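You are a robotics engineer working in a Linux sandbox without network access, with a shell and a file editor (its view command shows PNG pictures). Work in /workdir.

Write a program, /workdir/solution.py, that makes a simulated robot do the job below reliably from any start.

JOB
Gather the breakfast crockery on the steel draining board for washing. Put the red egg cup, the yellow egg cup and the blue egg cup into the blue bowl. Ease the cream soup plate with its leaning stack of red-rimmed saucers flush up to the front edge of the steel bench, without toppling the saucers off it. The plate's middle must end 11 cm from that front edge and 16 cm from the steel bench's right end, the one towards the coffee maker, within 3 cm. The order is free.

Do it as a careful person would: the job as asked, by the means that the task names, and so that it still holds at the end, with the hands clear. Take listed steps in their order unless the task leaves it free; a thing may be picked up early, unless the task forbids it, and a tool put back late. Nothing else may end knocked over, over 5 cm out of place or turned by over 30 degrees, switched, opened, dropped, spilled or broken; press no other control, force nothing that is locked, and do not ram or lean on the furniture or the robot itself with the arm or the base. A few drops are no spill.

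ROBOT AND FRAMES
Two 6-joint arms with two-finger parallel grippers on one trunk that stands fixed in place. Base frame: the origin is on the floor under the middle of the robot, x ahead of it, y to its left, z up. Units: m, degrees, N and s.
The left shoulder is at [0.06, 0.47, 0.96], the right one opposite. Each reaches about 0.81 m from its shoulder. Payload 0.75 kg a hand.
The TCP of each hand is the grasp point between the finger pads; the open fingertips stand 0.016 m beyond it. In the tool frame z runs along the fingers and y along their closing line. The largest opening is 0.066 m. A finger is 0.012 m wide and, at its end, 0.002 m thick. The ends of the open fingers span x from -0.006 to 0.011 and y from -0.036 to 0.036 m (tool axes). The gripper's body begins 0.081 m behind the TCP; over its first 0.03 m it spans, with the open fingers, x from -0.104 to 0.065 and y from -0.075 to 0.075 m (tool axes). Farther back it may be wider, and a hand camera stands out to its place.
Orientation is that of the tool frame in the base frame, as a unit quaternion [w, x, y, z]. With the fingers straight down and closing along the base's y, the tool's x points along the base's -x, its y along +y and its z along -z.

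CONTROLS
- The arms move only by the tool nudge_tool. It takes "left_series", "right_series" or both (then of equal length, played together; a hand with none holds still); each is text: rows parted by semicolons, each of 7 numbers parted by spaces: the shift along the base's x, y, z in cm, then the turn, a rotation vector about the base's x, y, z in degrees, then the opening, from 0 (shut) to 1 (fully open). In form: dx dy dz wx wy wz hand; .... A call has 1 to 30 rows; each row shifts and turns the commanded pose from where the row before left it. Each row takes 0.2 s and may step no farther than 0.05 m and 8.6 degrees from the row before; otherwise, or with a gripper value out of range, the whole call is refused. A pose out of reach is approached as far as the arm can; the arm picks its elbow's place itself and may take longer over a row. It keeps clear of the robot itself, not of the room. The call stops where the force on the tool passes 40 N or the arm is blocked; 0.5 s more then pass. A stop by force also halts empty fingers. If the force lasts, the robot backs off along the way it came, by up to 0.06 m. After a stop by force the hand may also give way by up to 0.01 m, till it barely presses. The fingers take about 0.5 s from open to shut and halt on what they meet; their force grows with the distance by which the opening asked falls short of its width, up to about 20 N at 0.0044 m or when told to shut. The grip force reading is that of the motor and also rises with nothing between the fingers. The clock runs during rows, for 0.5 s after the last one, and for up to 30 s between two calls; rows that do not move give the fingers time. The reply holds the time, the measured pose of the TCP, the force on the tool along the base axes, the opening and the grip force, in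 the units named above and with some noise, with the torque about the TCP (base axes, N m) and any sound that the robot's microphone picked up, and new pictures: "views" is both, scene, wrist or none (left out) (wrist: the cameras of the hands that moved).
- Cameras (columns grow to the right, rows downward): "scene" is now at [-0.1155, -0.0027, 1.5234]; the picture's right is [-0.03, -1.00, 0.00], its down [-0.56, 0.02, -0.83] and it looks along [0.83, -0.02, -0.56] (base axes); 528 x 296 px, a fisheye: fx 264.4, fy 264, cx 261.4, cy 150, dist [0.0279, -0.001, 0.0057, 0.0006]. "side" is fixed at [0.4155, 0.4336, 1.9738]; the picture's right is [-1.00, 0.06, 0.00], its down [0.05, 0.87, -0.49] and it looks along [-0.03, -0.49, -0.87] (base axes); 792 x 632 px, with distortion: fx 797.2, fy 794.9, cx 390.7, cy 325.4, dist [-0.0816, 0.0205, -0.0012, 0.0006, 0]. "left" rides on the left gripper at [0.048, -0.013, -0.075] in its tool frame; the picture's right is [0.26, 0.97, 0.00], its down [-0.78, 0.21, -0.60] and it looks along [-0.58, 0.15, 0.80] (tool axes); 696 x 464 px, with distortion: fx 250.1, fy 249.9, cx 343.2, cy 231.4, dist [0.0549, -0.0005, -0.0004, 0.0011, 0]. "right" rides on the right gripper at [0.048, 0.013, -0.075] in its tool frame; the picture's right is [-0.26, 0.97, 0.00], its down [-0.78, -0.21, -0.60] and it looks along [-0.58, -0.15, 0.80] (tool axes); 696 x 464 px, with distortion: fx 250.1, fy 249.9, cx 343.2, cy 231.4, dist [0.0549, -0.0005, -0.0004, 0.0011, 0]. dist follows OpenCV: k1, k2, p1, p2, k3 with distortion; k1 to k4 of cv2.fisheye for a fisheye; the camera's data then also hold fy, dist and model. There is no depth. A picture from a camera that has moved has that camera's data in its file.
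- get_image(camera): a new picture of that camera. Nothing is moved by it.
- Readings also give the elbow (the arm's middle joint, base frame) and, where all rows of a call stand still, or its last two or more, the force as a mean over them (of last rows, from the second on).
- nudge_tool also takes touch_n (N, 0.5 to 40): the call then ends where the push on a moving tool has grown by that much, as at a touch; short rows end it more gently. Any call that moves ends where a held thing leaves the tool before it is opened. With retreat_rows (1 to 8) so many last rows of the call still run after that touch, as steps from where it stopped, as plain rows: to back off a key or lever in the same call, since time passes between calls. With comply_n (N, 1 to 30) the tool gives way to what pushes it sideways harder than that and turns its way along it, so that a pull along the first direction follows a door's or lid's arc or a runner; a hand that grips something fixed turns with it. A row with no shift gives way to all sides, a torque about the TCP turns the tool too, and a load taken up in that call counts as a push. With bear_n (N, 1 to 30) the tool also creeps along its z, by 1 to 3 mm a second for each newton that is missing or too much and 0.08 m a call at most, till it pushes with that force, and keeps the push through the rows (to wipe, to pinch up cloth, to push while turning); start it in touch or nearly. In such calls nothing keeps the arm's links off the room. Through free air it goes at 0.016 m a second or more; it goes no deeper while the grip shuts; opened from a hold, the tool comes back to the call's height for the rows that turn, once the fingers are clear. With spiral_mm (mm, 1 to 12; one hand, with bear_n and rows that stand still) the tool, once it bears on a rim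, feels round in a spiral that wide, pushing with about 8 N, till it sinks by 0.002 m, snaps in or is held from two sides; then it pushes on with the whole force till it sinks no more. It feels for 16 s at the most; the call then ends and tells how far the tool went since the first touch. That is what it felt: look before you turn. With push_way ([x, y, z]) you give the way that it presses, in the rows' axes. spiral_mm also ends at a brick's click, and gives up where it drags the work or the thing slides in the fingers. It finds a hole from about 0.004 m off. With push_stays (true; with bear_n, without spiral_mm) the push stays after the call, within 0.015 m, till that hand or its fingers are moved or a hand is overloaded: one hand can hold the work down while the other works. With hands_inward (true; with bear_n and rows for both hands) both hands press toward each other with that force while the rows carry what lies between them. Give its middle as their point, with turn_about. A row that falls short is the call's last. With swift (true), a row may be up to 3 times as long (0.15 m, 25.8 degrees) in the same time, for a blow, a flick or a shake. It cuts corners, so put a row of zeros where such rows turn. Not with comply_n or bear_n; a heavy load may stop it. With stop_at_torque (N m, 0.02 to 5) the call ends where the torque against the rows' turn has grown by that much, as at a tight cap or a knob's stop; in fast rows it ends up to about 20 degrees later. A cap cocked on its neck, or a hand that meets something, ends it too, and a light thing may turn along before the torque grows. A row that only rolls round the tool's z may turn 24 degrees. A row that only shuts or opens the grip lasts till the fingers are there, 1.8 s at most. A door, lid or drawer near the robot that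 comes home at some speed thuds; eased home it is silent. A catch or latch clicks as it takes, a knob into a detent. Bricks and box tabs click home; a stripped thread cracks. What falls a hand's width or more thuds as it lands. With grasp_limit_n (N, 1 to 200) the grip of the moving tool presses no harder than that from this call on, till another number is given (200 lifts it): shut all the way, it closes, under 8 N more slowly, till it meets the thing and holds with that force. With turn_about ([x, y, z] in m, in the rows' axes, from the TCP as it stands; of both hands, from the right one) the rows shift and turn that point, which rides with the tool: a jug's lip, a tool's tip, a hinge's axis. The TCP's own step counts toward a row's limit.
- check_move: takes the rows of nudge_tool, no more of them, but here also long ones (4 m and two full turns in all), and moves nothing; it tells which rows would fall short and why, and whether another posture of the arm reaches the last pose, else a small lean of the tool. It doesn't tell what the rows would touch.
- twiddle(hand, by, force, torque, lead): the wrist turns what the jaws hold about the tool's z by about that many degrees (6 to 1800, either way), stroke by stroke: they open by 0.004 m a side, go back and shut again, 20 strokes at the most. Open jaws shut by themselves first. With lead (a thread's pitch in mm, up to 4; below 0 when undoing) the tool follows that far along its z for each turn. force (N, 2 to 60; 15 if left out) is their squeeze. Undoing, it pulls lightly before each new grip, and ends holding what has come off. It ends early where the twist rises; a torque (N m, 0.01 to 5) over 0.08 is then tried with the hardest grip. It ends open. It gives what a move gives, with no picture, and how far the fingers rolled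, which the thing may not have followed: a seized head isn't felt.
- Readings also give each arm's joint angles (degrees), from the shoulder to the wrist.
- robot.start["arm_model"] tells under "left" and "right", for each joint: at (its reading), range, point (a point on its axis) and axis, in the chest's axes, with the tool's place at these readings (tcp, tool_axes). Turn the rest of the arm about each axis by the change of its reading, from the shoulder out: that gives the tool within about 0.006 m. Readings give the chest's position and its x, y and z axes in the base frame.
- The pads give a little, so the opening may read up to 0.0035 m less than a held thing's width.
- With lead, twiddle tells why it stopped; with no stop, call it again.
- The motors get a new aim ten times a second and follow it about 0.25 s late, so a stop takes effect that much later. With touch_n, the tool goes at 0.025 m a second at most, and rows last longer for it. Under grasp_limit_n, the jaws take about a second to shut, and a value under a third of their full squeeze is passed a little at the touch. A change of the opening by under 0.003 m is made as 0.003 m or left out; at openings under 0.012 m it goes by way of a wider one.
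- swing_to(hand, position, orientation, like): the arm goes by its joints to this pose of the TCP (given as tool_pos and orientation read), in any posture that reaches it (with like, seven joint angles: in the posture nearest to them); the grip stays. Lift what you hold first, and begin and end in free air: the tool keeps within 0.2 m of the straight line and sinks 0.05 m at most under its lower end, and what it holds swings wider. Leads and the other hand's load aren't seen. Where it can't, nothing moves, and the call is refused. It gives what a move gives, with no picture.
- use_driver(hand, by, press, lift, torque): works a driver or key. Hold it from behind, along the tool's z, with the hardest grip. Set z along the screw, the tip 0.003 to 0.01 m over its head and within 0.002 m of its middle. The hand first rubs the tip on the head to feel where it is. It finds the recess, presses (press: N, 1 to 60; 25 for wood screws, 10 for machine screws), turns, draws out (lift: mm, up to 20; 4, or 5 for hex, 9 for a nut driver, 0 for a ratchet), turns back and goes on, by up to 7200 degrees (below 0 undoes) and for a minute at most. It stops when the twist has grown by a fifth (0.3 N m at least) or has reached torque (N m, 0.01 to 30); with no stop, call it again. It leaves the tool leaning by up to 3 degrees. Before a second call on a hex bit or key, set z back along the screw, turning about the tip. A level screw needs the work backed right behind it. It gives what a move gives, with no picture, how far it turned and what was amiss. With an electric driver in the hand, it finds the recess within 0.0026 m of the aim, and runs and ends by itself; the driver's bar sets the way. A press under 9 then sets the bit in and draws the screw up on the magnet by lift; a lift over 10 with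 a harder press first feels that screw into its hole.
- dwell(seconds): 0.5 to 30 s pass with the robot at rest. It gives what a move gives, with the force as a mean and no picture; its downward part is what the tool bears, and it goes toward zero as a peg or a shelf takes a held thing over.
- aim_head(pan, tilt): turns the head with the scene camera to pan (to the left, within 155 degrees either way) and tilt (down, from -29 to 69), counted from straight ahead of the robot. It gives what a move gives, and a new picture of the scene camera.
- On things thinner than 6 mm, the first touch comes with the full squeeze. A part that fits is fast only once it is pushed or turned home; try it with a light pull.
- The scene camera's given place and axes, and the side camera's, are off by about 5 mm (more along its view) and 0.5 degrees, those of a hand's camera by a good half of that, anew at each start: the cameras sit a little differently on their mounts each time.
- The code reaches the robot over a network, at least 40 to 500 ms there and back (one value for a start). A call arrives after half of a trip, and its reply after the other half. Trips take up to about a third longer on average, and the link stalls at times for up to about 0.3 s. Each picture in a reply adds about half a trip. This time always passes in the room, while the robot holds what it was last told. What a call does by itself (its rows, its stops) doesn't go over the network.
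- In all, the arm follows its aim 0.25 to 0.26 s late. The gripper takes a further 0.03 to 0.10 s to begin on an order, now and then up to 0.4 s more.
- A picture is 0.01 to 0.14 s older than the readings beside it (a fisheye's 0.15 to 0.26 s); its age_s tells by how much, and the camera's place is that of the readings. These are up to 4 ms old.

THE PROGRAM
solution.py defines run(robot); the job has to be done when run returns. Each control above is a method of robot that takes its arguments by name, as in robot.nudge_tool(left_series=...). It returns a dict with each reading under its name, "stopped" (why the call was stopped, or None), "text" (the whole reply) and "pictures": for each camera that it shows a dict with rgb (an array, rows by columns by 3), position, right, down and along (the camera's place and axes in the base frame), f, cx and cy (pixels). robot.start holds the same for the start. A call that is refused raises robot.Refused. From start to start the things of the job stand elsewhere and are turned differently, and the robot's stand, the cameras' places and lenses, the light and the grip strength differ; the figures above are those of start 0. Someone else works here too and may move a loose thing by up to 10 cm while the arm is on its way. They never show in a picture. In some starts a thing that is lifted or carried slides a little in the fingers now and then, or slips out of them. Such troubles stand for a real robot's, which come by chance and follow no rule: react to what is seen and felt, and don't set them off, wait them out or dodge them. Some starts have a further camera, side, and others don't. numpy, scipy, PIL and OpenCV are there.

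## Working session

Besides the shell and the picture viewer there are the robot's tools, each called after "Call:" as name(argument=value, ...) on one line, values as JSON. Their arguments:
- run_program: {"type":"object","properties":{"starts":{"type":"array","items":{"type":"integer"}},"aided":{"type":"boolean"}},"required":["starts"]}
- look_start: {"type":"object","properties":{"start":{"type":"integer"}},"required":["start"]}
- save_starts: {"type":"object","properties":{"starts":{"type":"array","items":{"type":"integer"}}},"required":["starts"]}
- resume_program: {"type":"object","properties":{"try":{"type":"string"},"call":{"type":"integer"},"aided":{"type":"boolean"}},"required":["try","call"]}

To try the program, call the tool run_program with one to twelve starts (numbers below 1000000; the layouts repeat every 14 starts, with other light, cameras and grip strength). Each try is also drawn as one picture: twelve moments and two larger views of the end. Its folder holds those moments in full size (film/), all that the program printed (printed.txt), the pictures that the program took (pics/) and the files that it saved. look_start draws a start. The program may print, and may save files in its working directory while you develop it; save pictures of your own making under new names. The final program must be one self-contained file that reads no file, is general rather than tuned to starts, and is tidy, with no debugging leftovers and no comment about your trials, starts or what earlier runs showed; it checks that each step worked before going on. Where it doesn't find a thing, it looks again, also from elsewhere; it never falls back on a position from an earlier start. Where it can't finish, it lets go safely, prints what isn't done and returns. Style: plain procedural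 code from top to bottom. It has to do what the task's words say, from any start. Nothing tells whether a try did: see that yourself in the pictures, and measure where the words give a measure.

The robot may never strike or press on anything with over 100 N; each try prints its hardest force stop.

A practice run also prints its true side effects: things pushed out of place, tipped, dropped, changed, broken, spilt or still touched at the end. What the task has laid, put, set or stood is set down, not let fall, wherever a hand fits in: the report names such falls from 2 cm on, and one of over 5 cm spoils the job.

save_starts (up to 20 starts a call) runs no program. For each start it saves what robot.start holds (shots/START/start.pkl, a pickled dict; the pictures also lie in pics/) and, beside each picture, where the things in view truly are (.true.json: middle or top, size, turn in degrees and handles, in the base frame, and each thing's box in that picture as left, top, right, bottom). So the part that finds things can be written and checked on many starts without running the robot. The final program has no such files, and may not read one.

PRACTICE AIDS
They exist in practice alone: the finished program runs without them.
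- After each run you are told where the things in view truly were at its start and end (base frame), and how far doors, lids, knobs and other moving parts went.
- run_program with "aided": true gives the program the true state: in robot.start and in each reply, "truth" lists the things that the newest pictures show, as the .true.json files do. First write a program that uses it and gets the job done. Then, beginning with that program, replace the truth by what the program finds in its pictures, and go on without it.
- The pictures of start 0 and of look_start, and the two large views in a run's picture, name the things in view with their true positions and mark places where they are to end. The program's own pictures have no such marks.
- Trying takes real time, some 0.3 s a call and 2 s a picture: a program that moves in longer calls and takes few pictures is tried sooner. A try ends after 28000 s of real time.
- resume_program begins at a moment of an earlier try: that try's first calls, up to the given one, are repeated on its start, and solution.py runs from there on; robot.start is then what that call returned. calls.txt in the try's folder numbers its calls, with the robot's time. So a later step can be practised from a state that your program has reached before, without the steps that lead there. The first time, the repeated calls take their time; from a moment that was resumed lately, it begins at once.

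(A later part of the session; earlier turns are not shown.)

Call:
run_program(starts=[124,125,126,127,128,129,130,131,132,133,134,135])

```text
start 124: the program ran to its end; ended at 523 s after 271 calls; force stops 0; side effects: none; picture: runs/025_start124/film.png
truly, at the start (base frame, m): egg cup middle [0.345, -0.101, 0.92], turned -177.0 degrees; bowl middle [0.578, 0.078, 0.932], turned -78.0 degrees; egg cup middle [0.33, 0.105, 0.92], turned 120.0 degrees; egg cup middle [0.451, 0.021, 0.92], turned 72.0 degrees; soup plate middle [0.55, -0.15, 0.92], turned -90.0 degrees; steel draining board top [0.5, -0.08, 0.9], turned -90.0 degrees; coffee maker switch middle [0.474, -0.386, 1.01], turned to -0.0 degrees (shut 0.0, open 24.0); saucer middle [0.555, -0.161, 0.925], turned -90.0 degrees; saucer middle [0.55, -0.156, 0.916], turned -90.0 degrees; small jar middle [0.38, -0.378, 0.851], turned -90.0 degrees; pull-out bread board middle [0.541, -0.097, 0.836], slid to 0.0 (shut 0.0, open 0.32); coffee maker middle [0.454, -0.505, 1.076], turned -136.0 degrees
truly, at the end (base frame, m): egg cup middle [0.548, 0.106, 0.945], turned -46.0 degrees; bowl middle [0.58, 0.104, 0.932], turned -81.0 degrees; egg cup middle [0.585, 0.08, 0.931], turned 78.0 degrees; egg cup middle [0.586, 0.124, 0.934], turned 69.0 degrees; soup plate middle [0.401, -0.136, 0.92], turned -91.0 degrees; steel draining board top [0.5, -0.08, 0.9], turned -90.0 degrees; filter holder middle [0.394, -0.571, 1.15], turned -116.0 degrees; coffee maker water arm with the filter lid middle [0.415, -0.55, 1.228], turned to 0.0 degrees (shut 0.0, open 75.0); coffee maker switch middle [0.474, -0.386, 1.01], turned to -0.0 degrees (shut 0.0, open 24.0); coffee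 jug middle [0.396, -0.578, 1.024], turned -104.0 degrees; small jar middle [0.38, -0.378, 0.851], turned -90.0 degrees; coffee maker middle [0.454, -0.505, 1.076], turned -136.0 degrees; saucer middle [0.41, -0.14, 0.925], turned -82.0 degrees; saucer middle [0.406, -0.138, 0.917], turned -83.0 degrees; dishwasher power button middle [0.296, -0.383, 0.757], slid to -0.0 (shut 0.0, open 0.004); dishwasher start button middle [0.296, -0.455, 0.757], slid to -0.0 (shut 0.0, open 0.004)
truly, parts that move: coffee maker switch turns from 0 (shut) to 24 (open) degrees: -0 at the start, -0 to -0 on the way, -0 at the end; pull-out bread board slides from 0 (shut) to 320 (open) mm: 0 at the start, 0 to 0 on the way, 0 at the end; coffee maker water arm with the filter lid turns from 0 (shut) to 75 (open) degrees: 0 at the start, 0 to 0 on the way, 0 at the end; dishwasher power button slides from 0 (shut) to 4 (open) mm: -0 at the start, -0 to -0 on the way, -0 at the end; dishwasher start button slides from 0 (shut) to 4 (open) mm: -0 at the start, -0 to -0 on the way, -0 at the end; top sink bench drawer slides from 0 (shut) to 380 (open) mm: 0 at the start, 0 to 0 on the way, 0 at the end; second sink bench drawer slides from 0 (shut) to 380 (open) mm: 0 at the start, 0 to 0 on the way, 0 at the end; tap spout turns from -50 (shut) to 50 (open) degrees: 18 at the start, 18 to 18 on the way, 18 at the end
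Setback: the red egg cup slipped out of the fingers
Setback: the blue egg cup slipped out of the fingers
Setback: the fingers do not come to lie around the blue egg cup
Setback: the fingers do not come to lie around the blue egg cup
Setback: the fingers do not come to lie around the blue egg cup
Done.

start 125: the program ran to its end; ended at 293 s after 161 calls; force stops 0; side effects: none; picture: runs/025_start125/film.png
truly, at the start (base frame, m): egg cup middle [0.322, -0.136, 0.92], turned -68.0 degrees; bowl middle [0.582, 0.118, 0.932], turned -81.0 degrees; egg cup middle [0.331, 0.157, 0.92], turned -137.0 degrees; egg cup middle [0.371, 0.07, 0.92], turned 168.0 degrees; soup plate middle [0.55, -0.1, 0.92], turned -90.0 degrees; steel draining board top [0.5, -0.03, 0.9], turned -90.0 degrees; coffee maker switch middle [0.474, -0.336, 1.01], turned to -0.0 degrees (shut 0.0, open 24.0); saucer middle [0.555, -0.111, 0.925], turned -90.0 degrees; saucer middle [0.55, -0.106, 0.916], turned -90.0 degrees; small jar middle [0.38, -0.328, 0.851], turned -90.0 degrees; coffee maker middle [0.454, -0.455, 1.076], turned -136.0 degrees; filter holder middle [0.394, -0.521, 1.15], turned -116.0 degrees; coffee maker water arm with the filter lid middle [0.415, -0.5, 1.228], turned to 0.0 degrees (shut 0.0, open 75.0); pull-out bread board middle [0.541, -0.046, 0.836], slid to 0.0 (shut 0.0, open 0.32); coffee jug middle [0.396, -0.528, 1.024], turned -104.0 degrees; dishwasher power button middle [0.296, -0.333, 0.757], slid to -0.0 (shut 0.0, open 0.004)
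truly, at the end (base frame, m): egg cup middle [0.547, 0.127, 0.94], turned 3.0 degrees; bowl middle [0.572, 0.12, 0.932], turned -85.0 degrees; egg cup middle [0.577, 0.098, 0.93], turned -125.0 degrees; egg cup middle [0.587, 0.144, 0.94], turned 150.0 degrees; soup plate middle [0.394, -0.095, 0.92], turned -92.0 degrees; steel draining board top [0.5, -0.03, 0.9], turned -90.0 degrees; filter holder middle [0.394, -0.521, 1.15], turned -116.0 degrees; coffee maker water arm with the filter lid middle [0.415, -0.5, 1.228], turned to 0.0 degrees (shut 0.0, open 75.0); coffee jug middle [0.396, -0.528, 1.024], turned -104.0 degrees; coffee maker switch middle [0.474, -0.336, 1.01], turned to -0.0 degrees (shut 0.0, open 24.0); coffee maker middle [0.454, -0.455, 1.076], turned -136.0 degrees; saucer middle [0.401, -0.095, 0.924], turned -80.0 degrees; saucer middle [0.399, -0.093, 0.916], turned -81.0 degrees; dishwasher power button middle [0.296, -0.333, 0.757], slid to -0.0 (shut 0.0, open 0.004); dishwasher start button middle [0.296, -0.405, 0.757], slid to -0.0 (shut 0.0, open 0.004); kettle switch middle [0.368, -0.432, 1.536], turned to 0.0 degrees (shut 0.0, open 14.0)
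truly, parts that move: coffee maker switch turns from 0 (shut) to 24 (open) degrees: -0 at the start, -0 to -0 on the way, -0 at the end; coffee maker water arm with the filter lid turns from 0 (shut) to 75 (open) degrees: 0 at the start, 0 to 0 on the way, 0 at the end; pull-out bread board slides from 0 (shut) to 320 (open) mm: 0 at the start, 0 to 0 on the way, 0 at the end; dishwasher power button slides from 0 (shut) to 4 (open) mm: -0 at the start, -0 to -0 on the way, -0 at the end; dishwasher start button slides from 0 (shut) to 4 (open) mm: -0 at the start, -0 to -0 on the way, -0 at the end; coffee maker tank lid turns from 0 (shut) to 105 (open) degrees: 100 at the start, 100 to 100 on the way, 100 at the end; kettle switch turns from 0 (shut) to 14 (open) degrees: 0 at the start, 0 to 0 on the way, 0 at the end; top sink bench drawer slides from 0 (shut) to 380 (open) mm: 0 at the start, 0 to 0 on the way, 0 at the end
Setback: the blue egg cup has changed its place
Done.

start 126: the program ran to its end; ended at 325 s after 181 calls; force stops 0; side effects: none; picture: runs/025_start126/film.png
truly, at the start (base frame, m): egg cup middle [0.399, -0.258, 0.92], turned -163.0 degrees; bowl middle [0.56, 0.074, 0.932], turned 163.0 degrees; egg cup middle [0.41, 0.062, 0.92], turned 26.0 degrees; egg cup middle [0.445, -0.05, 0.92], turned -105.0 degrees; soup plate middle [0.6, -0.15, 0.92], turned -90.0 degrees; steel draining board top [0.55, -0.08, 0.9], turned -90.0 degrees; coffee maker switch middle [0.524, -0.386, 1.01], turned to -0.0 degrees (shut 0.0, open 24.0); small jar middle [0.43, -0.378, 0.851], turned -90.0 degrees; saucer middle [0.605, -0.161, 0.925], turned -90.0 degrees; saucer middle [0.6, -0.156, 0.916], turned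 -90.0 degrees; coffee maker middle [0.504, -0.505, 1.076], turned -136.0 degrees; filter holder middle [0.444, -0.571, 1.15], turned -116.0 degrees; coffee maker water arm with the filter lid middle [0.465, -0.55, 1.228], turned to 0.0 degrees (shut 0.0, open 75.0); coffee jug middle [0.446, -0.578, 1.024], turned -104.0 degrees; dishwasher power button middle [0.346, -0.383, 0.757], slid to -0.0 (shut 0.0, open 0.004); pull-out bread board middle [0.591, -0.097, 0.836], slid to 0.0 (shut 0.0, open 0.32)
truly, at the end (base frame, m): egg cup middle [0.518, 0.073, 0.942], turned -88.0 degrees; bowl middle [0.545, 0.071, 0.932], turned 176.0 degrees; egg cup middle [0.554, 0.094, 0.938], turned -26.0 degrees; egg cup middle [0.553, 0.052, 0.929], turned -70.0 degrees; soup plate middle [0.449, -0.133, 0.92], turned -88.0 degrees; steel draining board top [0.55, -0.08, 0.9], turned -90.0 degrees; filter holder middle [0.444, -0.571, 1.15], turned -116.0 degrees; coffee maker water arm with the filter lid middle [0.465, -0.55, 1.228], turned to 0.0 degrees (shut 0.0, open 75.0); coffee maker switch middle [0.524, -0.386, 1.01], turned to -0.0 degrees (shut 0.0, open 24.0); coffee jug middle [0.446, -0.578, 1.024], turned -104.0 degrees; small jar middle [0.43, -0.378, 0.851], turned -90.0 degrees; saucer middle [0.455, -0.144, 0.925], turned -90.0 degrees; saucer middle [0.451, -0.14, 0.916], turned -90.0 degrees; coffee maker middle [0.504, -0.505, 1.076], turned -136.0 degrees; dishwasher power button middle [0.346, -0.383, 0.757], slid to -0.0 (shut 0.0, open 0.004)
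truly, parts that move: coffee maker switch turns from 0 (shut) to 24 (open) degrees: -0 at the start, -0 to -0 on the way, -0 at the end; coffee maker water arm with the filter lid turns from 0 (shut) to 75 (open) degrees: 0 at the start, 0 to 0 on the way, 0 at the end; dishwasher power button slides from 0 (shut) to 4 (open) mm: -0 at the start, -0 to -0 on the way, -0 at the end; pull-out bread board slides from 0 (shut) to 320 (open) mm: 0 at the start, 0 to 0 on the way, 0 at the end; dishwasher start button slides from 0 (shut) to 4 (open) mm: -0 at the start, -0 to -0 on the way, -0 at the end; top sink bench drawer slides from 0 (shut) to 380 (open) mm: 0 at the start, 0 to 0 on the way, 0 at the end; second sink bench drawer slides from 0 (shut) to 380 (open) mm: 0 at the start, 0 to 0 on the way, 0 at the end; third sink bench drawer slides from 0 (shut) to 380 (open) mm: 0 at the start, 0 to 0 on the way, 0 at the end
Setback: the red egg cup has changed its place
Done.

start 127: the program ran to its end; ended at 295 s after 161 calls; force stops 0; side effects: none; picture: runs/025_start127/film.png
truly, at the start (base frame, m): egg cup middle [0.371, -0.266, 0.92], turned 87.0 degrees; bowl middle [0.55, 0.053, 0.932], turned 93.0 degrees; egg cup middle [0.406, 0.029, 0.92], turned -52.0 degrees; egg cup middle [0.382, -0.047, 0.92], turned -101.0 degrees; soup plate middle [0.55, -0.15, 0.92], turned -90.0 degrees; steel draining board top [0.5, -0.08, 0.9], turned -90.0 degrees; coffee maker switch middle [0.474, -0.386, 1.01], turned to -0.0 degrees (shut 0.0, open 24.0); small jar middle [0.38, -0.378, 0.851], turned -90.0 degrees; coffee maker middle [0.454, -0.505, 1.076], turned -136.0 degrees; filter holder middle [0.394, -0.571, 1.15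], turned -116.0 degrees; coffee maker water arm with the filter lid middle [0.415, -0.55, 1.228], turned to 0.0 degrees (shut 0.0, open 75.0); saucer middle [0.555, -0.161, 0.925], turned -90.0 degrees; saucer middle [0.55, -0.156, 0.916], turned -90.0 degrees; coffee jug middle [0.396, -0.578, 1.024], turned -104.0 degrees; coffee maker tank lid middle [0.576, -0.488, 1.274], turned to 100.0 degrees (shut 0.0, open 105.0); dishwasher power button middle [0.296, -0.383, 0.757], slid to -0.0 (shut 0.0, open 0.004)
truly, at the end (base frame, m): egg cup middle [0.522, 0.069, 0.941], turned 160.0 degrees; bowl middle [0.549, 0.062, 0.932], turned 90.0 degrees; egg cup middle [0.552, 0.04, 0.93], turned -62.0 degrees; egg cup middle [0.563, 0.081, 0.937], turned -107.0 degrees; soup plate middle [0.401, -0.144, 0.92], turned -94.0 degrees; steel draining board top [0.5, -0.08, 0.9], turned -90.0 degrees; filter holder middle [0.394, -0.571, 1.15], turned -116.0 degrees; coffee maker water arm with the filter lid middle [0.415, -0.55, 1.228], turned to 0.0 degrees (shut 0.0, open 75.0); coffee maker switch middle [0.474, -0.386, 1.01], turned to -0.0 degrees (shut 0.0, open 24.0); coffee jug middle [0.396, -0.578, 1.024], turned -104.0 degrees; saucer middle [0.409, -0.151, 0.924], turned -88.0 degrees; small jar middle [0.38, -0.378, 0.851], turned -90.0 degrees; saucer middle [0.405, -0.148, 0.916], turned -88.0 degrees; coffee maker middle [0.454, -0.505, 1.076], turned -136.0 degrees; dishwasher power button middle [0.296, -0.383, 0.757], slid to -0.0 (shut 0.0, open 0.004)
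truly, parts that move: coffee maker switch turns from 0 (shut) to 24 (open) degrees: -0 at the start, -0 to -0 on the way, -0 at the end; coffee maker water arm with the filter lid turns from 0 (shut) to 75 (open) degrees: 0 at the start, 0 to 0 on the way, 0 at the end; coffee maker tank lid turns from 0 (shut) to 105 (open) degrees: 100 at the start, 100 to 100 on the way, 100 at the end; dishwasher power button slides from 0 (shut) to 4 (open) mm: -0 at the start, -0 to -0 on the way, -0 at the end; dishwasher start button slides from 0 (shut) to 4 (open) mm: -0 at the start, -0 to -0 on the way, -0 at the end; pull-out bread board slides from 0 (shut) to 320 (open) mm: 0 at the start, 0 to 0 on the way, 0 at the end; top sink bench drawer slides from 0 (shut) to 380 (open) mm: 0 at the start, 0 to 0 on the way, 0 at the end; second sink bench drawer slides from 0 (shut) to 380 (open) mm: 0 at the start, 0 to 0 on the way, 0 at the end
Done.

start 128: the program ran to its end; ended at 274 s after 148 calls; force stops 0; side effects: none; picture: runs/025_start128/film.png
truly, at the start (base frame, m): egg cup middle [0.305, -0.252, 0.92], turned -79.0 degrees; bowl middle [0.515, 0.069, 0.932], turned -11.0 degrees; egg cup middle [0.357, 0.001, 0.92], turned 97.0 degrees; egg cup middle [0.279, -0.037, 0.92], turned 149.0 degrees; soup plate middle [0.5, -0.15, 0.92], turned -90.0 degrees; steel draining board top [0.45, -0.08, 0.9], turned -90.0 degrees; coffee maker switch middle [0.424, -0.386, 1.01], turned to -0.0 degrees (shut 0.0, open 24.0); saucer middle [0.505, -0.161, 0.925], turned -90.0 degrees; saucer middle [0.5, -0.156, 0.916], turned -90.0 degrees; coffee maker middle [0.404, -0.505, 1.076], turned -136.0 degrees; small jar middle [0.33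, -0.378, 0.851], turned -90.0 degrees; pull-out bread board middle [0.491, -0.096, 0.836], slid to 0.0 (shut 0.0, open 0.32); coffee maker water arm with the filter lid middle [0.365, -0.55, 1.228], turned to 0.0 degrees (shut 0.0, open 75.0); filter holder middle [0.344, -0.571, 1.15], turned -116.0 degrees; coffee maker tank lid middle [0.526, -0.488, 1.274], turned to 100.0 degrees (shut 0.0, open 105.0); tap spout middle [0.694, 0.367, 1.187], turned to 18.0 degrees (shut -50.0, open 50.0)
truly, at the end (base frame, m): egg cup middle [0.477, 0.073, 0.955], turned -16.0 degrees; bowl middle [0.515, 0.074, 0.932], turned -15.0 degrees; egg cup middle [0.515, 0.094, 0.933], turned 117.0 degrees; egg cup middle [0.517, 0.052, 0.93], turned 168.0 degrees; soup plate middle [0.349, -0.142, 0.92], turned -93.0 degrees; steel draining board top [0.45, -0.08, 0.9], turned -90.0 degrees; filter holder middle [0.344, -0.571, 1.15], turned -116.0 degrees; coffee maker switch middle [0.424, -0.386, 1.01], turned to -0.0 degrees (shut 0.0, open 24.0); coffee maker water arm with the filter lid middle [0.365, -0.55, 1.228], turned to 0.0 degrees (shut 0.0, open 75.0); coffee jug middle [0.346, -0.578, 1.024], turned -104.0 degrees; coffee maker middle [0.404, -0.505, 1.076], turned -136.0 degrees; saucer middle [0.36, -0.147, 0.925], turned -87.0 degrees; small jar middle [0.33, -0.378, 0.851], turned -90.0 degrees; saucer middle [0.355, -0.144, 0.916], turned -88.0 degrees; coffee maker tank lid middle [0.526, -0.488, 1.274], turned to 100.0 degrees (shut 0.0, open 105.0); dishwasher power button middle [0.246, -0.383, 0.757], slid to -0.0 (shut 0.0, open 0.004)
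truly, parts that move: coffee maker switch turns from 0 (shut) to 24 (open) degrees: -0 at the start, -0 to -0 on the way, -0 at the end; pull-out bread board slides from 0 (shut) to 320 (open) mm: 0 at the start, 0 to 0 on the way, 0 at the end; coffee maker water arm with the filter lid turns from 0 (shut) to 75 (open) degrees: 0 at the start, 0 to 0 on the way, 0 at the end; coffee maker tank lid turns from 0 (shut) to 105 (open) degrees: 100 at the start, 100 to 100 on the way, 100 at the end; tap spout turns from -50 (shut) to 50 (open) degrees: 18 at the start, 18 to 18 on the way, 18 at the end; dishwasher power button slides from 0 (shut) to 4 (open) mm: -0 at the start, -0 to -0 on the way, -0 at the end; dishwasher start button slides from 0 (shut) to 4 (open) mm: -0 at the start, -0 to -0 on the way, -0 at the end; top sink bench drawer slides from 0 (shut) to 380 (open) mm: 0 at the start, 0 to 0 on the way, 0 at the end
Done.

start 129: the program ran to its end; ended at 232 s after 120 calls; force stops 0; side effects: none; picture: runs/025_start129/film.png
truly, at the start (base frame, m): egg cup middle [0.296, -0.1, 0.92], turned -81.0 degrees; bowl middle [0.555, 0.105, 0.932], turned 179.0 degrees; egg cup middle [0.347, 0.138, 0.92], turned -159.0 degrees; egg cup middle [0.283, 0.033, 0.92], turned 67.0 degrees; soup plate middle [0.5, -0.1, 0.92], turned -90.0 degrees; steel draining board top [0.45, -0.03, 0.9], turned -90.0 degrees; coffee maker switch middle [0.424, -0.336, 1.01], turned to -0.0 degrees (shut 0.0, open 24.0); saucer middle [0.505, -0.111, 0.925], turned -90.0 degrees; saucer middle [0.5, -0.106, 0.916], turned -90.0 degrees; small jar middle [0.33, -0.328, 0.851], turned -90.0 degrees; coffee maker middle [0.404, -0.455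, 1.076], turned -136.0 degrees; pull-out bread board middle [0.491, -0.046, 0.836], slid to 0.0 (shut 0.0, open 0.32); coffee maker water arm with the filter lid middle [0.365, -0.5, 1.228], turned to 0.0 degrees (shut 0.0, open 75.0); filter holder middle [0.344, -0.521, 1.15], turned -116.0 degrees; coffee jug middle [0.346, -0.528, 1.024], turned -104.0 degrees; coffee maker tank lid middle [0.526, -0.438, 1.274], turned to 100.0 degrees (shut 0.0, open 105.0)
truly, at the end (base frame, m): egg cup middle [0.526, 0.115, 0.942], turned -52.0 degrees; bowl middle [0.554, 0.113, 0.932], turned 173.0 degrees; egg cup middle [0.56, 0.094, 0.929], turned -177.0 degrees; egg cup middle [0.565, 0.136, 0.94], turned 69.0 degrees; soup plate middle [0.346, -0.095, 0.92], turned -92.0 degrees; steel draining board top [0.45, -0.03, 0.9], turned -90.0 degrees; filter holder middle [0.344, -0.521, 1.15], turned -116.0 degrees; coffee maker water arm with the filter lid middle [0.365, -0.5, 1.228], turned to 0.0 degrees (shut 0.0, open 75.0); coffee maker switch middle [0.424, -0.336, 1.01], turned to -0.0 degrees (shut 0.0, open 24.0); coffee jug middle [0.346, -0.528, 1.024], turned -104.0 degrees; coffee maker middle [0.404, -0.455, 1.076], turned -136.0 degrees; saucer middle [0.356, -0.102, 0.925], turned -87.0 degrees; saucer middle [0.352, -0.097, 0.916], turned -88.0 degrees; coffee maker tank lid middle [0.526, -0.438, 1.274], turned to 100.0 degrees (shut 0.0, open 105.0); dishwasher power button middle [0.246, -0.333, 0.757], slid to -0.0 (shut 0.0, open 0.004); kettle switch middle [0.318, -0.432, 1.536], turned to 0.0 degrees (shut 0.0, open 14.0)
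truly, parts that move: coffee maker switch turns from 0 (shut) to 24 (open) degrees: -0 at the start, -0 to -0 on the way, -0 at the end; pull-out bread board slides from 0 (shut) to 320 (open) mm: 0 at the start, 0 to 0 on the way, 0 at the end; coffee maker water arm with the filter lid turns from 0 (shut) to 75 (open) degrees: 0 at the start, 0 to 0 on the way, 0 at the end; coffee maker tank lid turns from 0 (shut) to 105 (open) degrees: 100 at the start, 100 to 100 on the way, 100 at the end; dishwasher power button slides from 0 (shut) to 4 (open) mm: -0 at the start, -0 to -0 on the way, -0 at the end; dishwasher start button slides from 0 (shut) to 4 (open) mm: -0 at the start, -0 to -0 on the way, -0 at the end; kettle switch turns from 0 (shut) to 14 (open) degrees: 0 at the start, 0 to 0 on the way, 0 at the end; top sink bench drawer slides from 0 (shut) to 380 (open) mm: 0 at the start, 0 to 0 on the way, 0 at the end
Done.

start 130: the program ran to its end; ended at 246 s after 144 calls; force stops 0; side effects: none; picture: runs/025_start130/film.png
truly, at the start (base frame, m): egg cup middle [0.426, -0.251, 0.92], turned 109.0 degrees; bowl middle [0.645, 0.075, 0.932], turned 10.0 degrees; egg cup middle [0.52, 0.086, 0.92], turned -15.0 degrees; egg cup middle [0.38, -0.041, 0.92], turned -153.0 degrees; soup plate middle [0.6, -0.15, 0.92], turned -90.0 degrees; steel draining board top [0.55, -0.08, 0.9], turned -90.0 degrees; coffee maker switch middle [0.524, -0.386, 1.01], turned to -0.0 degrees (shut 0.0, open 24.0); small jar middle [0.43, -0.378, 0.851], turned -90.0 degrees; saucer middle [0.605, -0.161, 0.925], turned -90.0 degrees; saucer middle [0.6, -0.156, 0.916], turned -90.0 degrees; coffee maker middle [0.504, -0.505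, 1.076], turned -136.0 degrees; filter holder middle [0.444, -0.571, 1.15], turned -116.0 degrees; coffee maker water arm with the filter lid middle [0.465, -0.55, 1.228], turned to 0.0 degrees (shut 0.0, open 75.0); coffee jug middle [0.446, -0.578, 1.024], turned -104.0 degrees; pull-out bread board middle [0.591, -0.097, 0.836], slid to 0.0 (shut 0.0, open 0.32); dishwasher power button middle [0.346, -0.383, 0.757], slid to -0.0 (shut 0.0, open 0.004)
truly, at the end (base frame, m): egg cup middle [0.621, 0.085, 0.943], turned 147.0 degrees; bowl middle [0.65, 0.082, 0.932], turned -8.0 degrees; egg cup middle [0.654, 0.061, 0.93], turned -24.0 degrees; egg cup middle [0.661, 0.102, 0.937], turned -176.0 degrees; soup plate middle [0.443, -0.142, 0.92], turned -90.0 degrees; steel draining board top [0.55, -0.08, 0.9], turned -90.0 degrees; filter holder middle [0.444, -0.571, 1.15], turned -116.0 degrees; coffee maker water arm with the filter lid middle [0.465, -0.55, 1.228], turned to 0.0 degrees (shut 0.0, open 75.0); coffee maker switch middle [0.524, -0.386, 1.01], turned to -0.0 degrees (shut 0.0, open 24.0); coffee jug middle [0.446, -0.578, 1.024], turned -104.0 degrees; small jar middle [0.43, -0.378, 0.851], turned -90.0 degrees; saucer middle [0.452, -0.152, 0.925], turned -91.0 degrees; saucer middle [0.448, -0.147, 0.916], turned -91.0 degrees; coffee maker middle [0.504, -0.505, 1.076], turned -136.0 degrees; dishwasher power button middle [0.346, -0.383, 0.757], slid to -0.0 (shut 0.0, open 0.004)
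truly, parts that move: coffee maker switch turns from 0 (shut) to 24 (open) degrees: -0 at the start, -0 to -0 on the way, -0 at the end; coffee maker water arm with the filter lid turns from 0 (shut) to 75 (open) degrees: 0 at the start, 0 to 0 on the way, 0 at the end; pull-out bread board slides from 0 (shut) to 320 (open) mm: 0 at the start, 0 to 0 on the way, 0 at the end; dishwasher power button slides from 0 (shut) to 4 (open) mm: -0 at the start, -0 to -0 on the way, -0 at the end; top sink bench drawer slides from 0 (shut) to 380 (open) mm: 0 at the start, 0 to 0 on the way, 0 at the end; second sink bench drawer slides from 0 (shut) to 380 (open) mm: 0 at the start, 0 to 0 on the way, 0 at the end; tap spout turns from -50 (shut) to 50 (open) degrees: 18 at the start, 18 to 18 on the way, 18 at the end; tap lever turns from 0 (shut) to 25 (open) degrees: -0 at the start, -0 to -0 on the way, -0 at the end
Done.

start 131: the program ran to its end; ended at 259 s after 142 calls; force stops 0; side effects: none; picture: runs/025_start131/film.png
truly, at the start (base frame, m): egg cup middle [0.421, -0.229, 0.92], turned -179.0 degrees; bowl middle [0.565, 0.06, 0.932], turned -86.0 degrees; egg cup middle [0.439, 0.095, 0.92], turned -16.0 degrees; egg cup middle [0.372, -0.032, 0.92], turned -157.0 degrees; soup plate middle [0.6, -0.15, 0.92], turned -90.0 degrees; steel draining board top [0.55, -0.08, 0.9], turned -90.0 degrees; coffee maker switch middle [0.524, -0.386, 1.01], turned to -0.0 degrees (shut 0.0, open 24.0); saucer middle [0.605, -0.161, 0.925], turned -90.0 degrees; saucer middle [0.6, -0.156, 0.916], turned -90.0 degrees; small jar middle [0.43, -0.378, 0.851], turned -90.0 degrees
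truly, at the end (base frame, m): egg cup middle [0.531, 0.065, 0.941], turned -123.0 degrees; bowl middle [0.558, 0.062, 0.932], turned -81.0 degrees; egg cup middle [0.561, 0.037, 0.931], turned -29.0 degrees; egg cup middle [0.582, 0.074, 0.939], turned 170.0 degrees; soup plate middle [0.449, -0.142, 0.92], turned -93.0 degrees; steel draining board top [0.55, -0.08, 0.9], turned -90.0 degrees; filter holder middle [0.444, -0.571, 1.15], turned -116.0 degrees; coffee maker water arm with the filter lid middle [0.465, -0.55, 1.228], turned to 0.0 degrees (shut 0.0, open 75.0); coffee maker switch middle [0.524, -0.386, 1.01], turned to -0.0 degrees (shut 0.0, open 24.0); coffee jug middle [0.446, -0.578, 1.024], turned -104.0 degrees; small jar middle [0.43, -0.378, 0.851], turned -90.0 degrees; saucer middle [0.458, -0.147, 0.924], turned -84.0 degrees; saucer middle [0.454, -0.144, 0.917], turned -85.0 degrees; coffee maker middle [0.504, -0.505, 1.076], turned -136.0 degrees; dishwasher power button middle [0.346, -0.383, 0.757], slid to -0.0 (shut 0.0, open 0.004)
truly, parts that move: coffee maker switch turns from 0 (shut) to 24 (open) degrees: -0 at the start, -0 to -0 on the way, -0 at the end; coffee maker water arm with the filter lid turns from 0 (shut) to 75 (open) degrees: 0 at the start, 0 to 0 on the way, 0 at the end; dishwasher power button slides from 0 (shut) to 4 (open) mm: -0 at the start, -0 to -0 on the way, -0 at the end; pull-out bread board slides from 0 (shut) to 320 (open) mm: 0 at the start, 0 to 0 on the way, 0 at the end; top sink bench drawer slides from 0 (shut) to 380 (open) mm: 0 at the start, 0 to 0 on the way, 0 at the end; second sink bench drawer slides from 0 (shut) to 380 (open) mm: 0 at the start, 0 to 0 on the way, 0 at the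 end; dishwasher start button slides from 0 (shut) to 4 (open) mm: -0 at the start, -0 to -0 on the way, -0 at the end
Done.

start 132: the program ran to its end; ended at 304 s after 163 calls; force stops 0; side effects: none; picture: runs/025_start132/film.png
truly, at the start (base frame, m): egg cup middle [0.414, -0.16, 0.92], turned -127.0 degrees; bowl middle [0.588, 0.014, 0.932], turned 141.0 degrees; egg cup middle [0.43, 0.026, 0.92], turned -71.0 degrees; egg cup middle [0.406, -0.072, 0.92], turned 74.0 degrees; soup plate middle [0.6, -0.2, 0.92], turned -90.0 degrees; steel draining board top [0.55, -0.13, 0.9], turned -90.0 degrees; coffee maker switch middle [0.524, -0.436, 1.01], turned to -0.0 degrees (shut 0.0, open 24.0); saucer middle [0.605, -0.211, 0.925], turned -90.0 degrees; saucer middle [0.6, -0.206, 0.916], turned -90.0 degrees; small jar middle [0.43, -0.428, 0.851], turned -90.0 degrees; coffee maker middle [0.504, -0.555, 1.076], turned -136.0 degrees; filter holder middle [0.444, -0.621, 1.15], turned -116.0 degrees; coffee maker water arm with the filter lid middle [0.465, -0.6, 1.228], turned to 0.0 degrees (shut 0.0, open 75.0); pull-out bread board middle [0.591, -0.147, 0.836], slid to 0.0 (shut 0.0, open 0.32)
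truly, at the end (base frame, m): egg cup middle [0.571, 0.039, 0.935], turned -92.0 degrees; bowl middle [0.572, 0.019, 0.932], turned 147.0 degrees; egg cup middle [0.578, -0.003, 0.93], turned -51.0 degrees; egg cup middle [0.534, 0.014, 0.954], turned 138.0 degrees; soup plate middle [0.448, -0.19, 0.92], turned -90.0 degrees; steel draining board top [0.55, -0.13, 0.9], turned -90.0 degrees; saucer middle [0.454, -0.201, 0.925], turned -92.0 degrees; saucer middle [0.45, -0.197, 0.916], turned -92.0 degrees; coffee maker switch middle [0.524, -0.436, 1.01], turned to -0.0 degrees (shut 0.0, open 24.0); filter holder middle [0.444, -0.621, 1.15], turned -116.0 degrees; coffee maker water arm with the filter lid middle [0.465, -0.6, 1.228], turned to 0.0 degrees (shut 0.0, open 75.0); small jar middle [0.43, -0.428, 0.851], turned -90.0 degrees; coffee jug middle [0.446, -0.628, 1.024], turned -104.0 degrees; coffee maker middle [0.504, -0.555, 1.076], turned -136.0 degrees
truly, parts that move: coffee maker switch turns from 0 (shut) to 24 (open) degrees: -0 at the start, -0 to -0 on the way, -0 at the end; coffee maker water arm with the filter lid turns from 0 (shut) to 75 (open) degrees: 0 at the start, 0 to 0 on the way, 0 at the end; pull-out bread board slides from 0 (shut) to 320 (open) mm: 0 at the start, 0 to 0 on the way, 0 at the end; dishwasher power button slides from 0 (shut) to 4 (open) mm: -0 at the start, -0 to -0 on the way, -0 at the end; top sink bench drawer slides from 0 (shut) to 380 (open) mm: 0 at the start, 0 to 0 on the way, 0 at the end; second sink bench drawer slides from 0 (shut) to 380 (open) mm: 0 at the start, 0 to 0 on the way, 0 at the end; tap spout turns from -50 (shut) to 50 (open) degrees: 18 at the start, 18 to 18 on the way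, 18 at the end; tap lever turns from 0 (shut) to 25 (open) degrees: -0 at the start, -0 to -0 on the way, -0 at the end
Setback: the yellow egg cup has changed its place
Done.

start 133: the program ran to its end; ended at 274 s after 166 calls; force stops 0; side effects: none; picture: runs/025_start133/film.png
truly, at the start (base frame, m): egg cup middle [0.341, -0.132, 0.92], turned 156.0 degrees; bowl middle [0.472, 0.133, 0.932], turned 88.0 degrees; egg cup middle [0.335, 0.123, 0.92], turned 13.0 degrees; egg cup middle [0.408, -0.053, 0.92], turned 94.0 degrees; soup plate middle [0.55, -0.1, 0.92], turned -90.0 degrees; steel draining board top [0.5, -0.03, 0.9], turned -90.0 degrees; coffee maker switch middle [0.474, -0.336, 1.01], turned to -0.0 degrees (shut 0.0, open 24.0); saucer middle [0.555, -0.111, 0.925], turned -90.0 degrees; saucer middle [0.55, -0.106, 0.916], turned -90.0 degrees; small jar middle [0.38, -0.328, 0.851], turned -90.0 degrees; coffee maker middle [0.454, -0.455, 1.076], turned -136.0 degrees; filter holder middle [0.394, -0.521, 1.15], turned -116.0 degrees; coffee maker water arm with the filter lid middle [0.415, -0.5, 1.228], turned to 0.0 degrees (shut 0.0, open 75.0); pull-out bread board middle [0.541, -0.046, 0.836], slid to 0.0 (shut 0.0, open 0.32); coffee jug middle [0.396, -0.528, 1.024], turned -104.0 degrees; dishwasher power button middle [0.296, -0.333, 0.757], slid to -0.0 (shut 0.0, open 0.004)
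truly, at the end (base frame, m): egg cup middle [0.452, 0.15, 0.942], turned -164.0 degrees; bowl middle [0.477, 0.137, 0.932], turned 80.0 degrees; egg cup middle [0.474, 0.116, 0.93], turned 14.0 degrees; egg cup middle [0.494, 0.153, 0.937], turned 59.0 degrees; soup plate middle [0.401, -0.09, 0.92], turned -91.0 degrees; steel draining board top [0.5, -0.03, 0.9], turned -90.0 degrees; filter holder middle [0.394, -0.521, 1.15], turned -116.0 degrees; coffee maker water arm with the filter lid middle [0.415, -0.5, 1.228], turned to 0.0 degrees (shut 0.0, open 75.0); coffee jug middle [0.396, -0.528, 1.024], turned -104.0 degrees; coffee maker switch middle [0.474, -0.336, 1.01], turned to -0.0 degrees (shut 0.0, open 24.0); coffee maker middle [0.454, -0.455, 1.076], turned -136.0 degrees; saucer middle [0.408, -0.101, 0.925], turned -90.0 degrees; saucer middle [0.404, -0.096, 0.916], turned -90.0 degrees; dishwasher power button middle [0.296, -0.333, 0.757], slid to -0.0 (shut 0.0, open 0.004); kettle switch middle [0.368, -0.432, 1.536], turned to 0.0 degrees (shut 0.0, open 14.0); dishwasher start button middle [0.296, -0.405, 0.757], slid to -0.0 (shut 0.0, open 0.004)
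truly, parts that move: coffee maker switch turns from 0 (shut) to 24 (open) degrees: -0 at the start, -0 to -0 on the way, -0 at the end; coffee maker water arm with the filter lid turns from 0 (shut) to 75 (open) degrees: 0 at the start, 0 to 0 on the way, 0 at the end; pull-out bread board slides from 0 (shut) to 320 (open) mm: 0 at the start, 0 to 0 on the way, 0 at the end; dishwasher power button slides from 0 (shut) to 4 (open) mm: -0 at the start, -0 to -0 on the way, -0 at the end; dishwasher start button slides from 0 (shut) to 4 (open) mm: -0 at the start, -0 to -0 on the way, -0 at the end; coffee maker tank lid turns from 0 (shut) to 105 (open) degrees: 100 at the start, 100 to 100 on the way, 100 at the end; kettle switch turns from 0 (shut) to 14 (open) degrees: 0 at the start, 0 to 0 on the way, 0 at the end; top sink bench drawer slides from 0 (shut) to 380 (open) mm: 0 at the start, 0 to 0 on the way, 0 at the end
Setback: the blue egg cup has changed its place
Done.

start 134: the program ran to its end; ended at 250 s after 143 calls; force stops 0; side effects: none; picture: runs/025_start134/film.png
truly, at the start (base frame, m): egg cup middle [0.325, -0.041, 0.92], turned 28.0 degrees; bowl middle [0.425, 0.097, 0.932], turned -94.0 degrees; egg cup middle [0.277, 0.134, 0.92], turned 80.0 degrees; egg cup middle [0.278, 0.061, 0.92], turned 44.0 degrees; soup plate middle [0.5, -0.1, 0.92], turned -90.0 degrees; steel draining board top [0.45, -0.03, 0.9], turned -90.0 degrees; coffee maker switch middle [0.424, -0.336, 1.01], turned to -0.0 degrees (shut 0.0, open 24.0); saucer middle [0.505, -0.111, 0.925], turned -90.0 degrees; saucer middle [0.5, -0.106, 0.916], turned -90.0 degrees; small jar middle [0.33, -0.328, 0.851], turned -90.0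 degrees; coffee maker middle [0.404, -0.455, 1.076], turned -136.0 degrees; coffee maker water arm with the filter lid middle [0.365, -0.5, 1.228], turned to 0.0 degrees (shut 0.0, open 75.0); filter holder middle [0.344, -0.521, 1.15], turned -116.0 degrees; pull-out bread board middle [0.491, -0.046, 0.836], slid to 0.0 (shut 0.0, open 0.32); coffee jug middle [0.346, -0.528, 1.024], turned -104.0 degrees; coffee maker tank lid middle [0.526, -0.438, 1.274], turned to 100.0 degrees (shut 0.0, open 105.0)
truly, at the end (base frame, m): egg cup middle [0.394, 0.119, 0.946], turned 34.0 degrees; bowl middle [0.422, 0.105, 0.932], turned -101.0 degrees; egg cup middle [0.421, 0.083, 0.93], turned 85.0 degrees; egg cup middle [0.439, 0.12, 0.937], turned 23.0 degrees; soup plate middle [0.345, -0.087, 0.92], turned -91.0 degrees; steel draining board top [0.45, -0.03, 0.9], turned -90.0 degrees; filter holder middle [0.344, -0.521, 1.15], turned -116.0 degrees; coffee maker water arm with the filter lid middle [0.365, -0.5, 1.228], turned to 0.0 degrees (shut 0.0, open 75.0); coffee maker switch middle [0.424, -0.336, 1.01], turned to -0.0 degrees (shut 0.0, open 24.0); coffee jug middle [0.346, -0.528, 1.024], turned -104.0 degrees; coffee maker middle [0.404, -0.455, 1.076], turned -136.0 degrees; saucer middle [0.352, -0.096, 0.925], turned -89.0 degrees; saucer middle [0.348, -0.091, 0.916], turned -89.0 degrees; coffee maker tank lid middle [0.526, -0.438, 1.274], turned to 100.0 degrees (shut 0.0, open 105.0); dishwasher power button middle [0.246, -0.333, 0.757], slid to -0.0 (shut 0.0, open 0.004); kettle switch middle [0.318, -0.432, 1.536], turned to 0.0 degrees (shut 0.0, open 14.0)
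truly, parts that move: coffee maker switch turns from 0 (shut) to 24 (open) degrees: -0 at the start, -0 to -0 on the way, -0 at the end; coffee maker water arm with the filter lid turns from 0 (shut) to 75 (open) degrees: 0 at the start, 0 to 0 on the way, 0 at the end; pull-out bread board slides from 0 (shut) to 320 (open) mm: 0 at the start, 0 to 0 on the way, 0 at the end; coffee maker tank lid turns from 0 (shut) to 105 (open) degrees: 100 at the start, 100 to 100 on the way, 100 at the end; dishwasher power button slides from 0 (shut) to 4 (open) mm: -0 at the start, -0 to -0 on the way, -0 at the end; dishwasher start button slides from 0 (shut) to 4 (open) mm: -0 at the start, -0 to -0 on the way, -0 at the end; kettle switch turns from 0 (shut) to 14 (open) degrees: 0 at the start, 0 to 0 on the way, 0 at the end; top sink bench drawer slides from 0 (shut) to 380 (open) mm: 0 at the start, 0 to 0 on the way, 0 at the end
Done.

start 135: the program ran to its end; ended at 243 s after 129 calls; force stops 0; side effects: none; picture: runs/025_start135/film.png
truly, at the start (base frame, m): egg cup middle [0.337, -0.098, 0.92], turned -121.0 degrees; bowl middle [0.529, 0.15, 0.932], turned 93.0 degrees; egg cup middle [0.381, 0.192, 0.92], turned -17.0 degrees; egg cup middle [0.397, -0.003, 0.92], turned 26.0 degrees; soup plate middle [0.55, -0.05, 0.92], turned -90.0 degrees; steel draining board top [0.5, 0.02, 0.9], turned -90.0 degrees; coffee maker switch middle [0.474, -0.286, 1.01], turned to -0.0 degrees (shut 0.0, open 24.0); small jar middle [0.38, -0.278, 0.851], turned -90.0 degrees; coffee maker middle [0.454, -0.405, 1.076], turned -136.0 degrees; filter holder middle [0.394, -0.471, 1.15], turned -116.0 degrees; coffee maker water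 arm with the filter lid middle [0.415, -0.45, 1.228], turned to 0.0 degrees (shut 0.0, open 75.0); saucer middle [0.555, -0.061, 0.925], turned -90.0 degrees; saucer middle [0.55, -0.056, 0.916], turned -90.0 degrees; coffee jug middle [0.396, -0.478, 1.024], turned -104.0 degrees; dishwasher power button middle [0.296, -0.283, 0.757], slid to -0.0 (shut 0.0, open 0.004); coffee maker tank lid middle [0.576, -0.388, 1.274], turned to 100.0 degrees (shut 0.0, open 105.0)
truly, at the end (base frame, m): egg cup middle [0.501, 0.159, 0.941], turned -97.0 degrees; bowl middle [0.527, 0.153, 0.932], turned 96.0 degrees; egg cup middle [0.532, 0.132, 0.929], turned -9.0 degrees; egg cup middle [0.545, 0.173, 0.937], turned 40.0 degrees; soup plate middle [0.396, -0.038, 0.92], turned -90.0 degrees; steel draining board top [0.5, 0.02, 0.9], turned -90.0 degrees; filter holder middle [0.394, -0.471, 1.15], turned -116.0 degrees; coffee maker water arm with the filter lid middle [0.415, -0.45, 1.228], turned to 0.0 degrees (shut 0.0, open 75.0); coffee jug middle [0.396, -0.478, 1.024], turned -104.0 degrees; coffee maker switch middle [0.474, -0.286, 1.01], turned to -0.0 degrees (shut 0.0, open 24.0); coffee maker middle [0.454, -0.405, 1.076], turned -136.0 degrees; small jar middle [0.38, -0.278, 0.851], turned -90.0 degrees; coffee maker tank lid middle [0.576, -0.388, 1.274], turned to 100.0 degrees (shut 0.0, open 105.0); kettle switch middle [0.368, -0.382, 1.536], turned to 0.0 degrees (shut 0.0, open 14.0); dishwasher start button middle [0.296, -0.355, 0.757], slid to -0.0 (shut 0.0, open 0.004); dishwasher power button middle [0.296, -0.283, 0.757], slid to -0.0 (shut 0.0, open 0.004)
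truly, parts that move: coffee maker switch turns from 0 (shut) to 24 (open) degrees: -0 at the start, -0 to -0 on the way, -0 at the end; coffee maker water arm with the filter lid turns from 0 (shut) to 75 (open) degrees: 0 at the start, 0 to 0 on the way, 0 at the end; dishwasher power button slides from 0 (shut) to 4 (open) mm: -0 at the start, -0 to -0 on the way, -0 at the end; coffee maker tank lid turns from 0 (shut) to 105 (open) degrees: 100 at the start, 100 to 100 on the way, 100 at the end; dishwasher start button slides from 0 (shut) to 4 (open) mm: -0 at the start, -0 to -0 on the way, -0 at the end; kettle switch turns from 0 (shut) to 14 (open) degrees: 0 at the start, 0 to 0 on the way, 0 at the end; pull-out bread board slides from 0 (shut) to 320 (open) mm: 0 at the start, 0 to 0 on the way, 0 at the end; top sink bench drawer slides from 0 (shut) to 380 (open) mm: 0 at the start, 0 to 0 on the way, 0 at the end
Done.
```

```bash
cd /workdir; ls; ls runs | tail -20; wc -l solution.py; cmp solution.py dev/final_v2.py.txt && echo same; cat runs/025_start124/printed.txt; ls runs/025_start124 runs/025_start124/pics | head -100
```

```text
dev
dev_bak1
dev_bak2
dev_bak3
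dev_bak4
m_a.png
m_b.png
m_s0.png
m_scene.png
pics
runs
shots
solution.py
start0
023_start6
023_start8
024_start28
024_start29
024_start30
024_start33
024_start35
024_start37
025_start124
025_start125
025_start126
025_start127
025_start128
025_start129
025_start130
025_start131
025_start132
025_start133
025_start134
025_start135
1083 solution.py
same
Setback: the red egg cup slipped out of the fingers
Setback: the blue egg cup slipped out of the fingers
Setback: the fingers do not come to lie around the blue egg cup
Setback: the fingers do not come to lie around the blue egg cup
Setback: the fingers do not come to lie around the blue egg cup
Done.
runs/025_start124:
calls.txt
film
film.png
pics
printed.txt
solution.py

runs/025_start124/pics:
000_left.json
000_left.png
000_right.json
000_right.png
000_scene.json
000_scene.png
000_side.json
000_side.png
004_scene.json
004_scene.png
005_scene.json
005_scene.png
007_left.json
007_left.png
010_left.json
010_left.png
016_left.json
016_left.png
021_scene.json
021_scene.png
022_scene.json
022_scene.png
026_left.json
026_left.png
028_left.json
028_left.png
035_left.json
035_left.png
040_left.json
040_left.png
043_left.json
043_left.png
053_left.json
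053_left.png
059_scene.json
059_scene.png
060_scene.json
060_scene.png
062_left.json
062_left.png
065_left.json
065_left.png
067_left.json
067_left.png
073_left.json
073_left.png
075_left.json
075_left.png
091_left.json
091_left.png
096_scene.json
096_scene.png
097_scene.json
097_scene.png
099_left.json
099_left.png
102_left.json
102_left.png
105_left.json
105_left.png
111_scene.json
111_scene.png
112_scene.json
112_scene.png
115_left.json
115_left.png
118_left.json
118_left.png
122_left.json
122_left.png
126_left.json
126_left.png
128_left.json
128_left.png
132_left.json
132_left.png
137_left.json
137_left.png
140_left.json
140_left.png
144_left.json
144_left.png
147_left.json
147_left.png
150_left.json
150_left.png
155_left.json
155_left.png
158_scene.json
158_scene.png
159_scene.json
```

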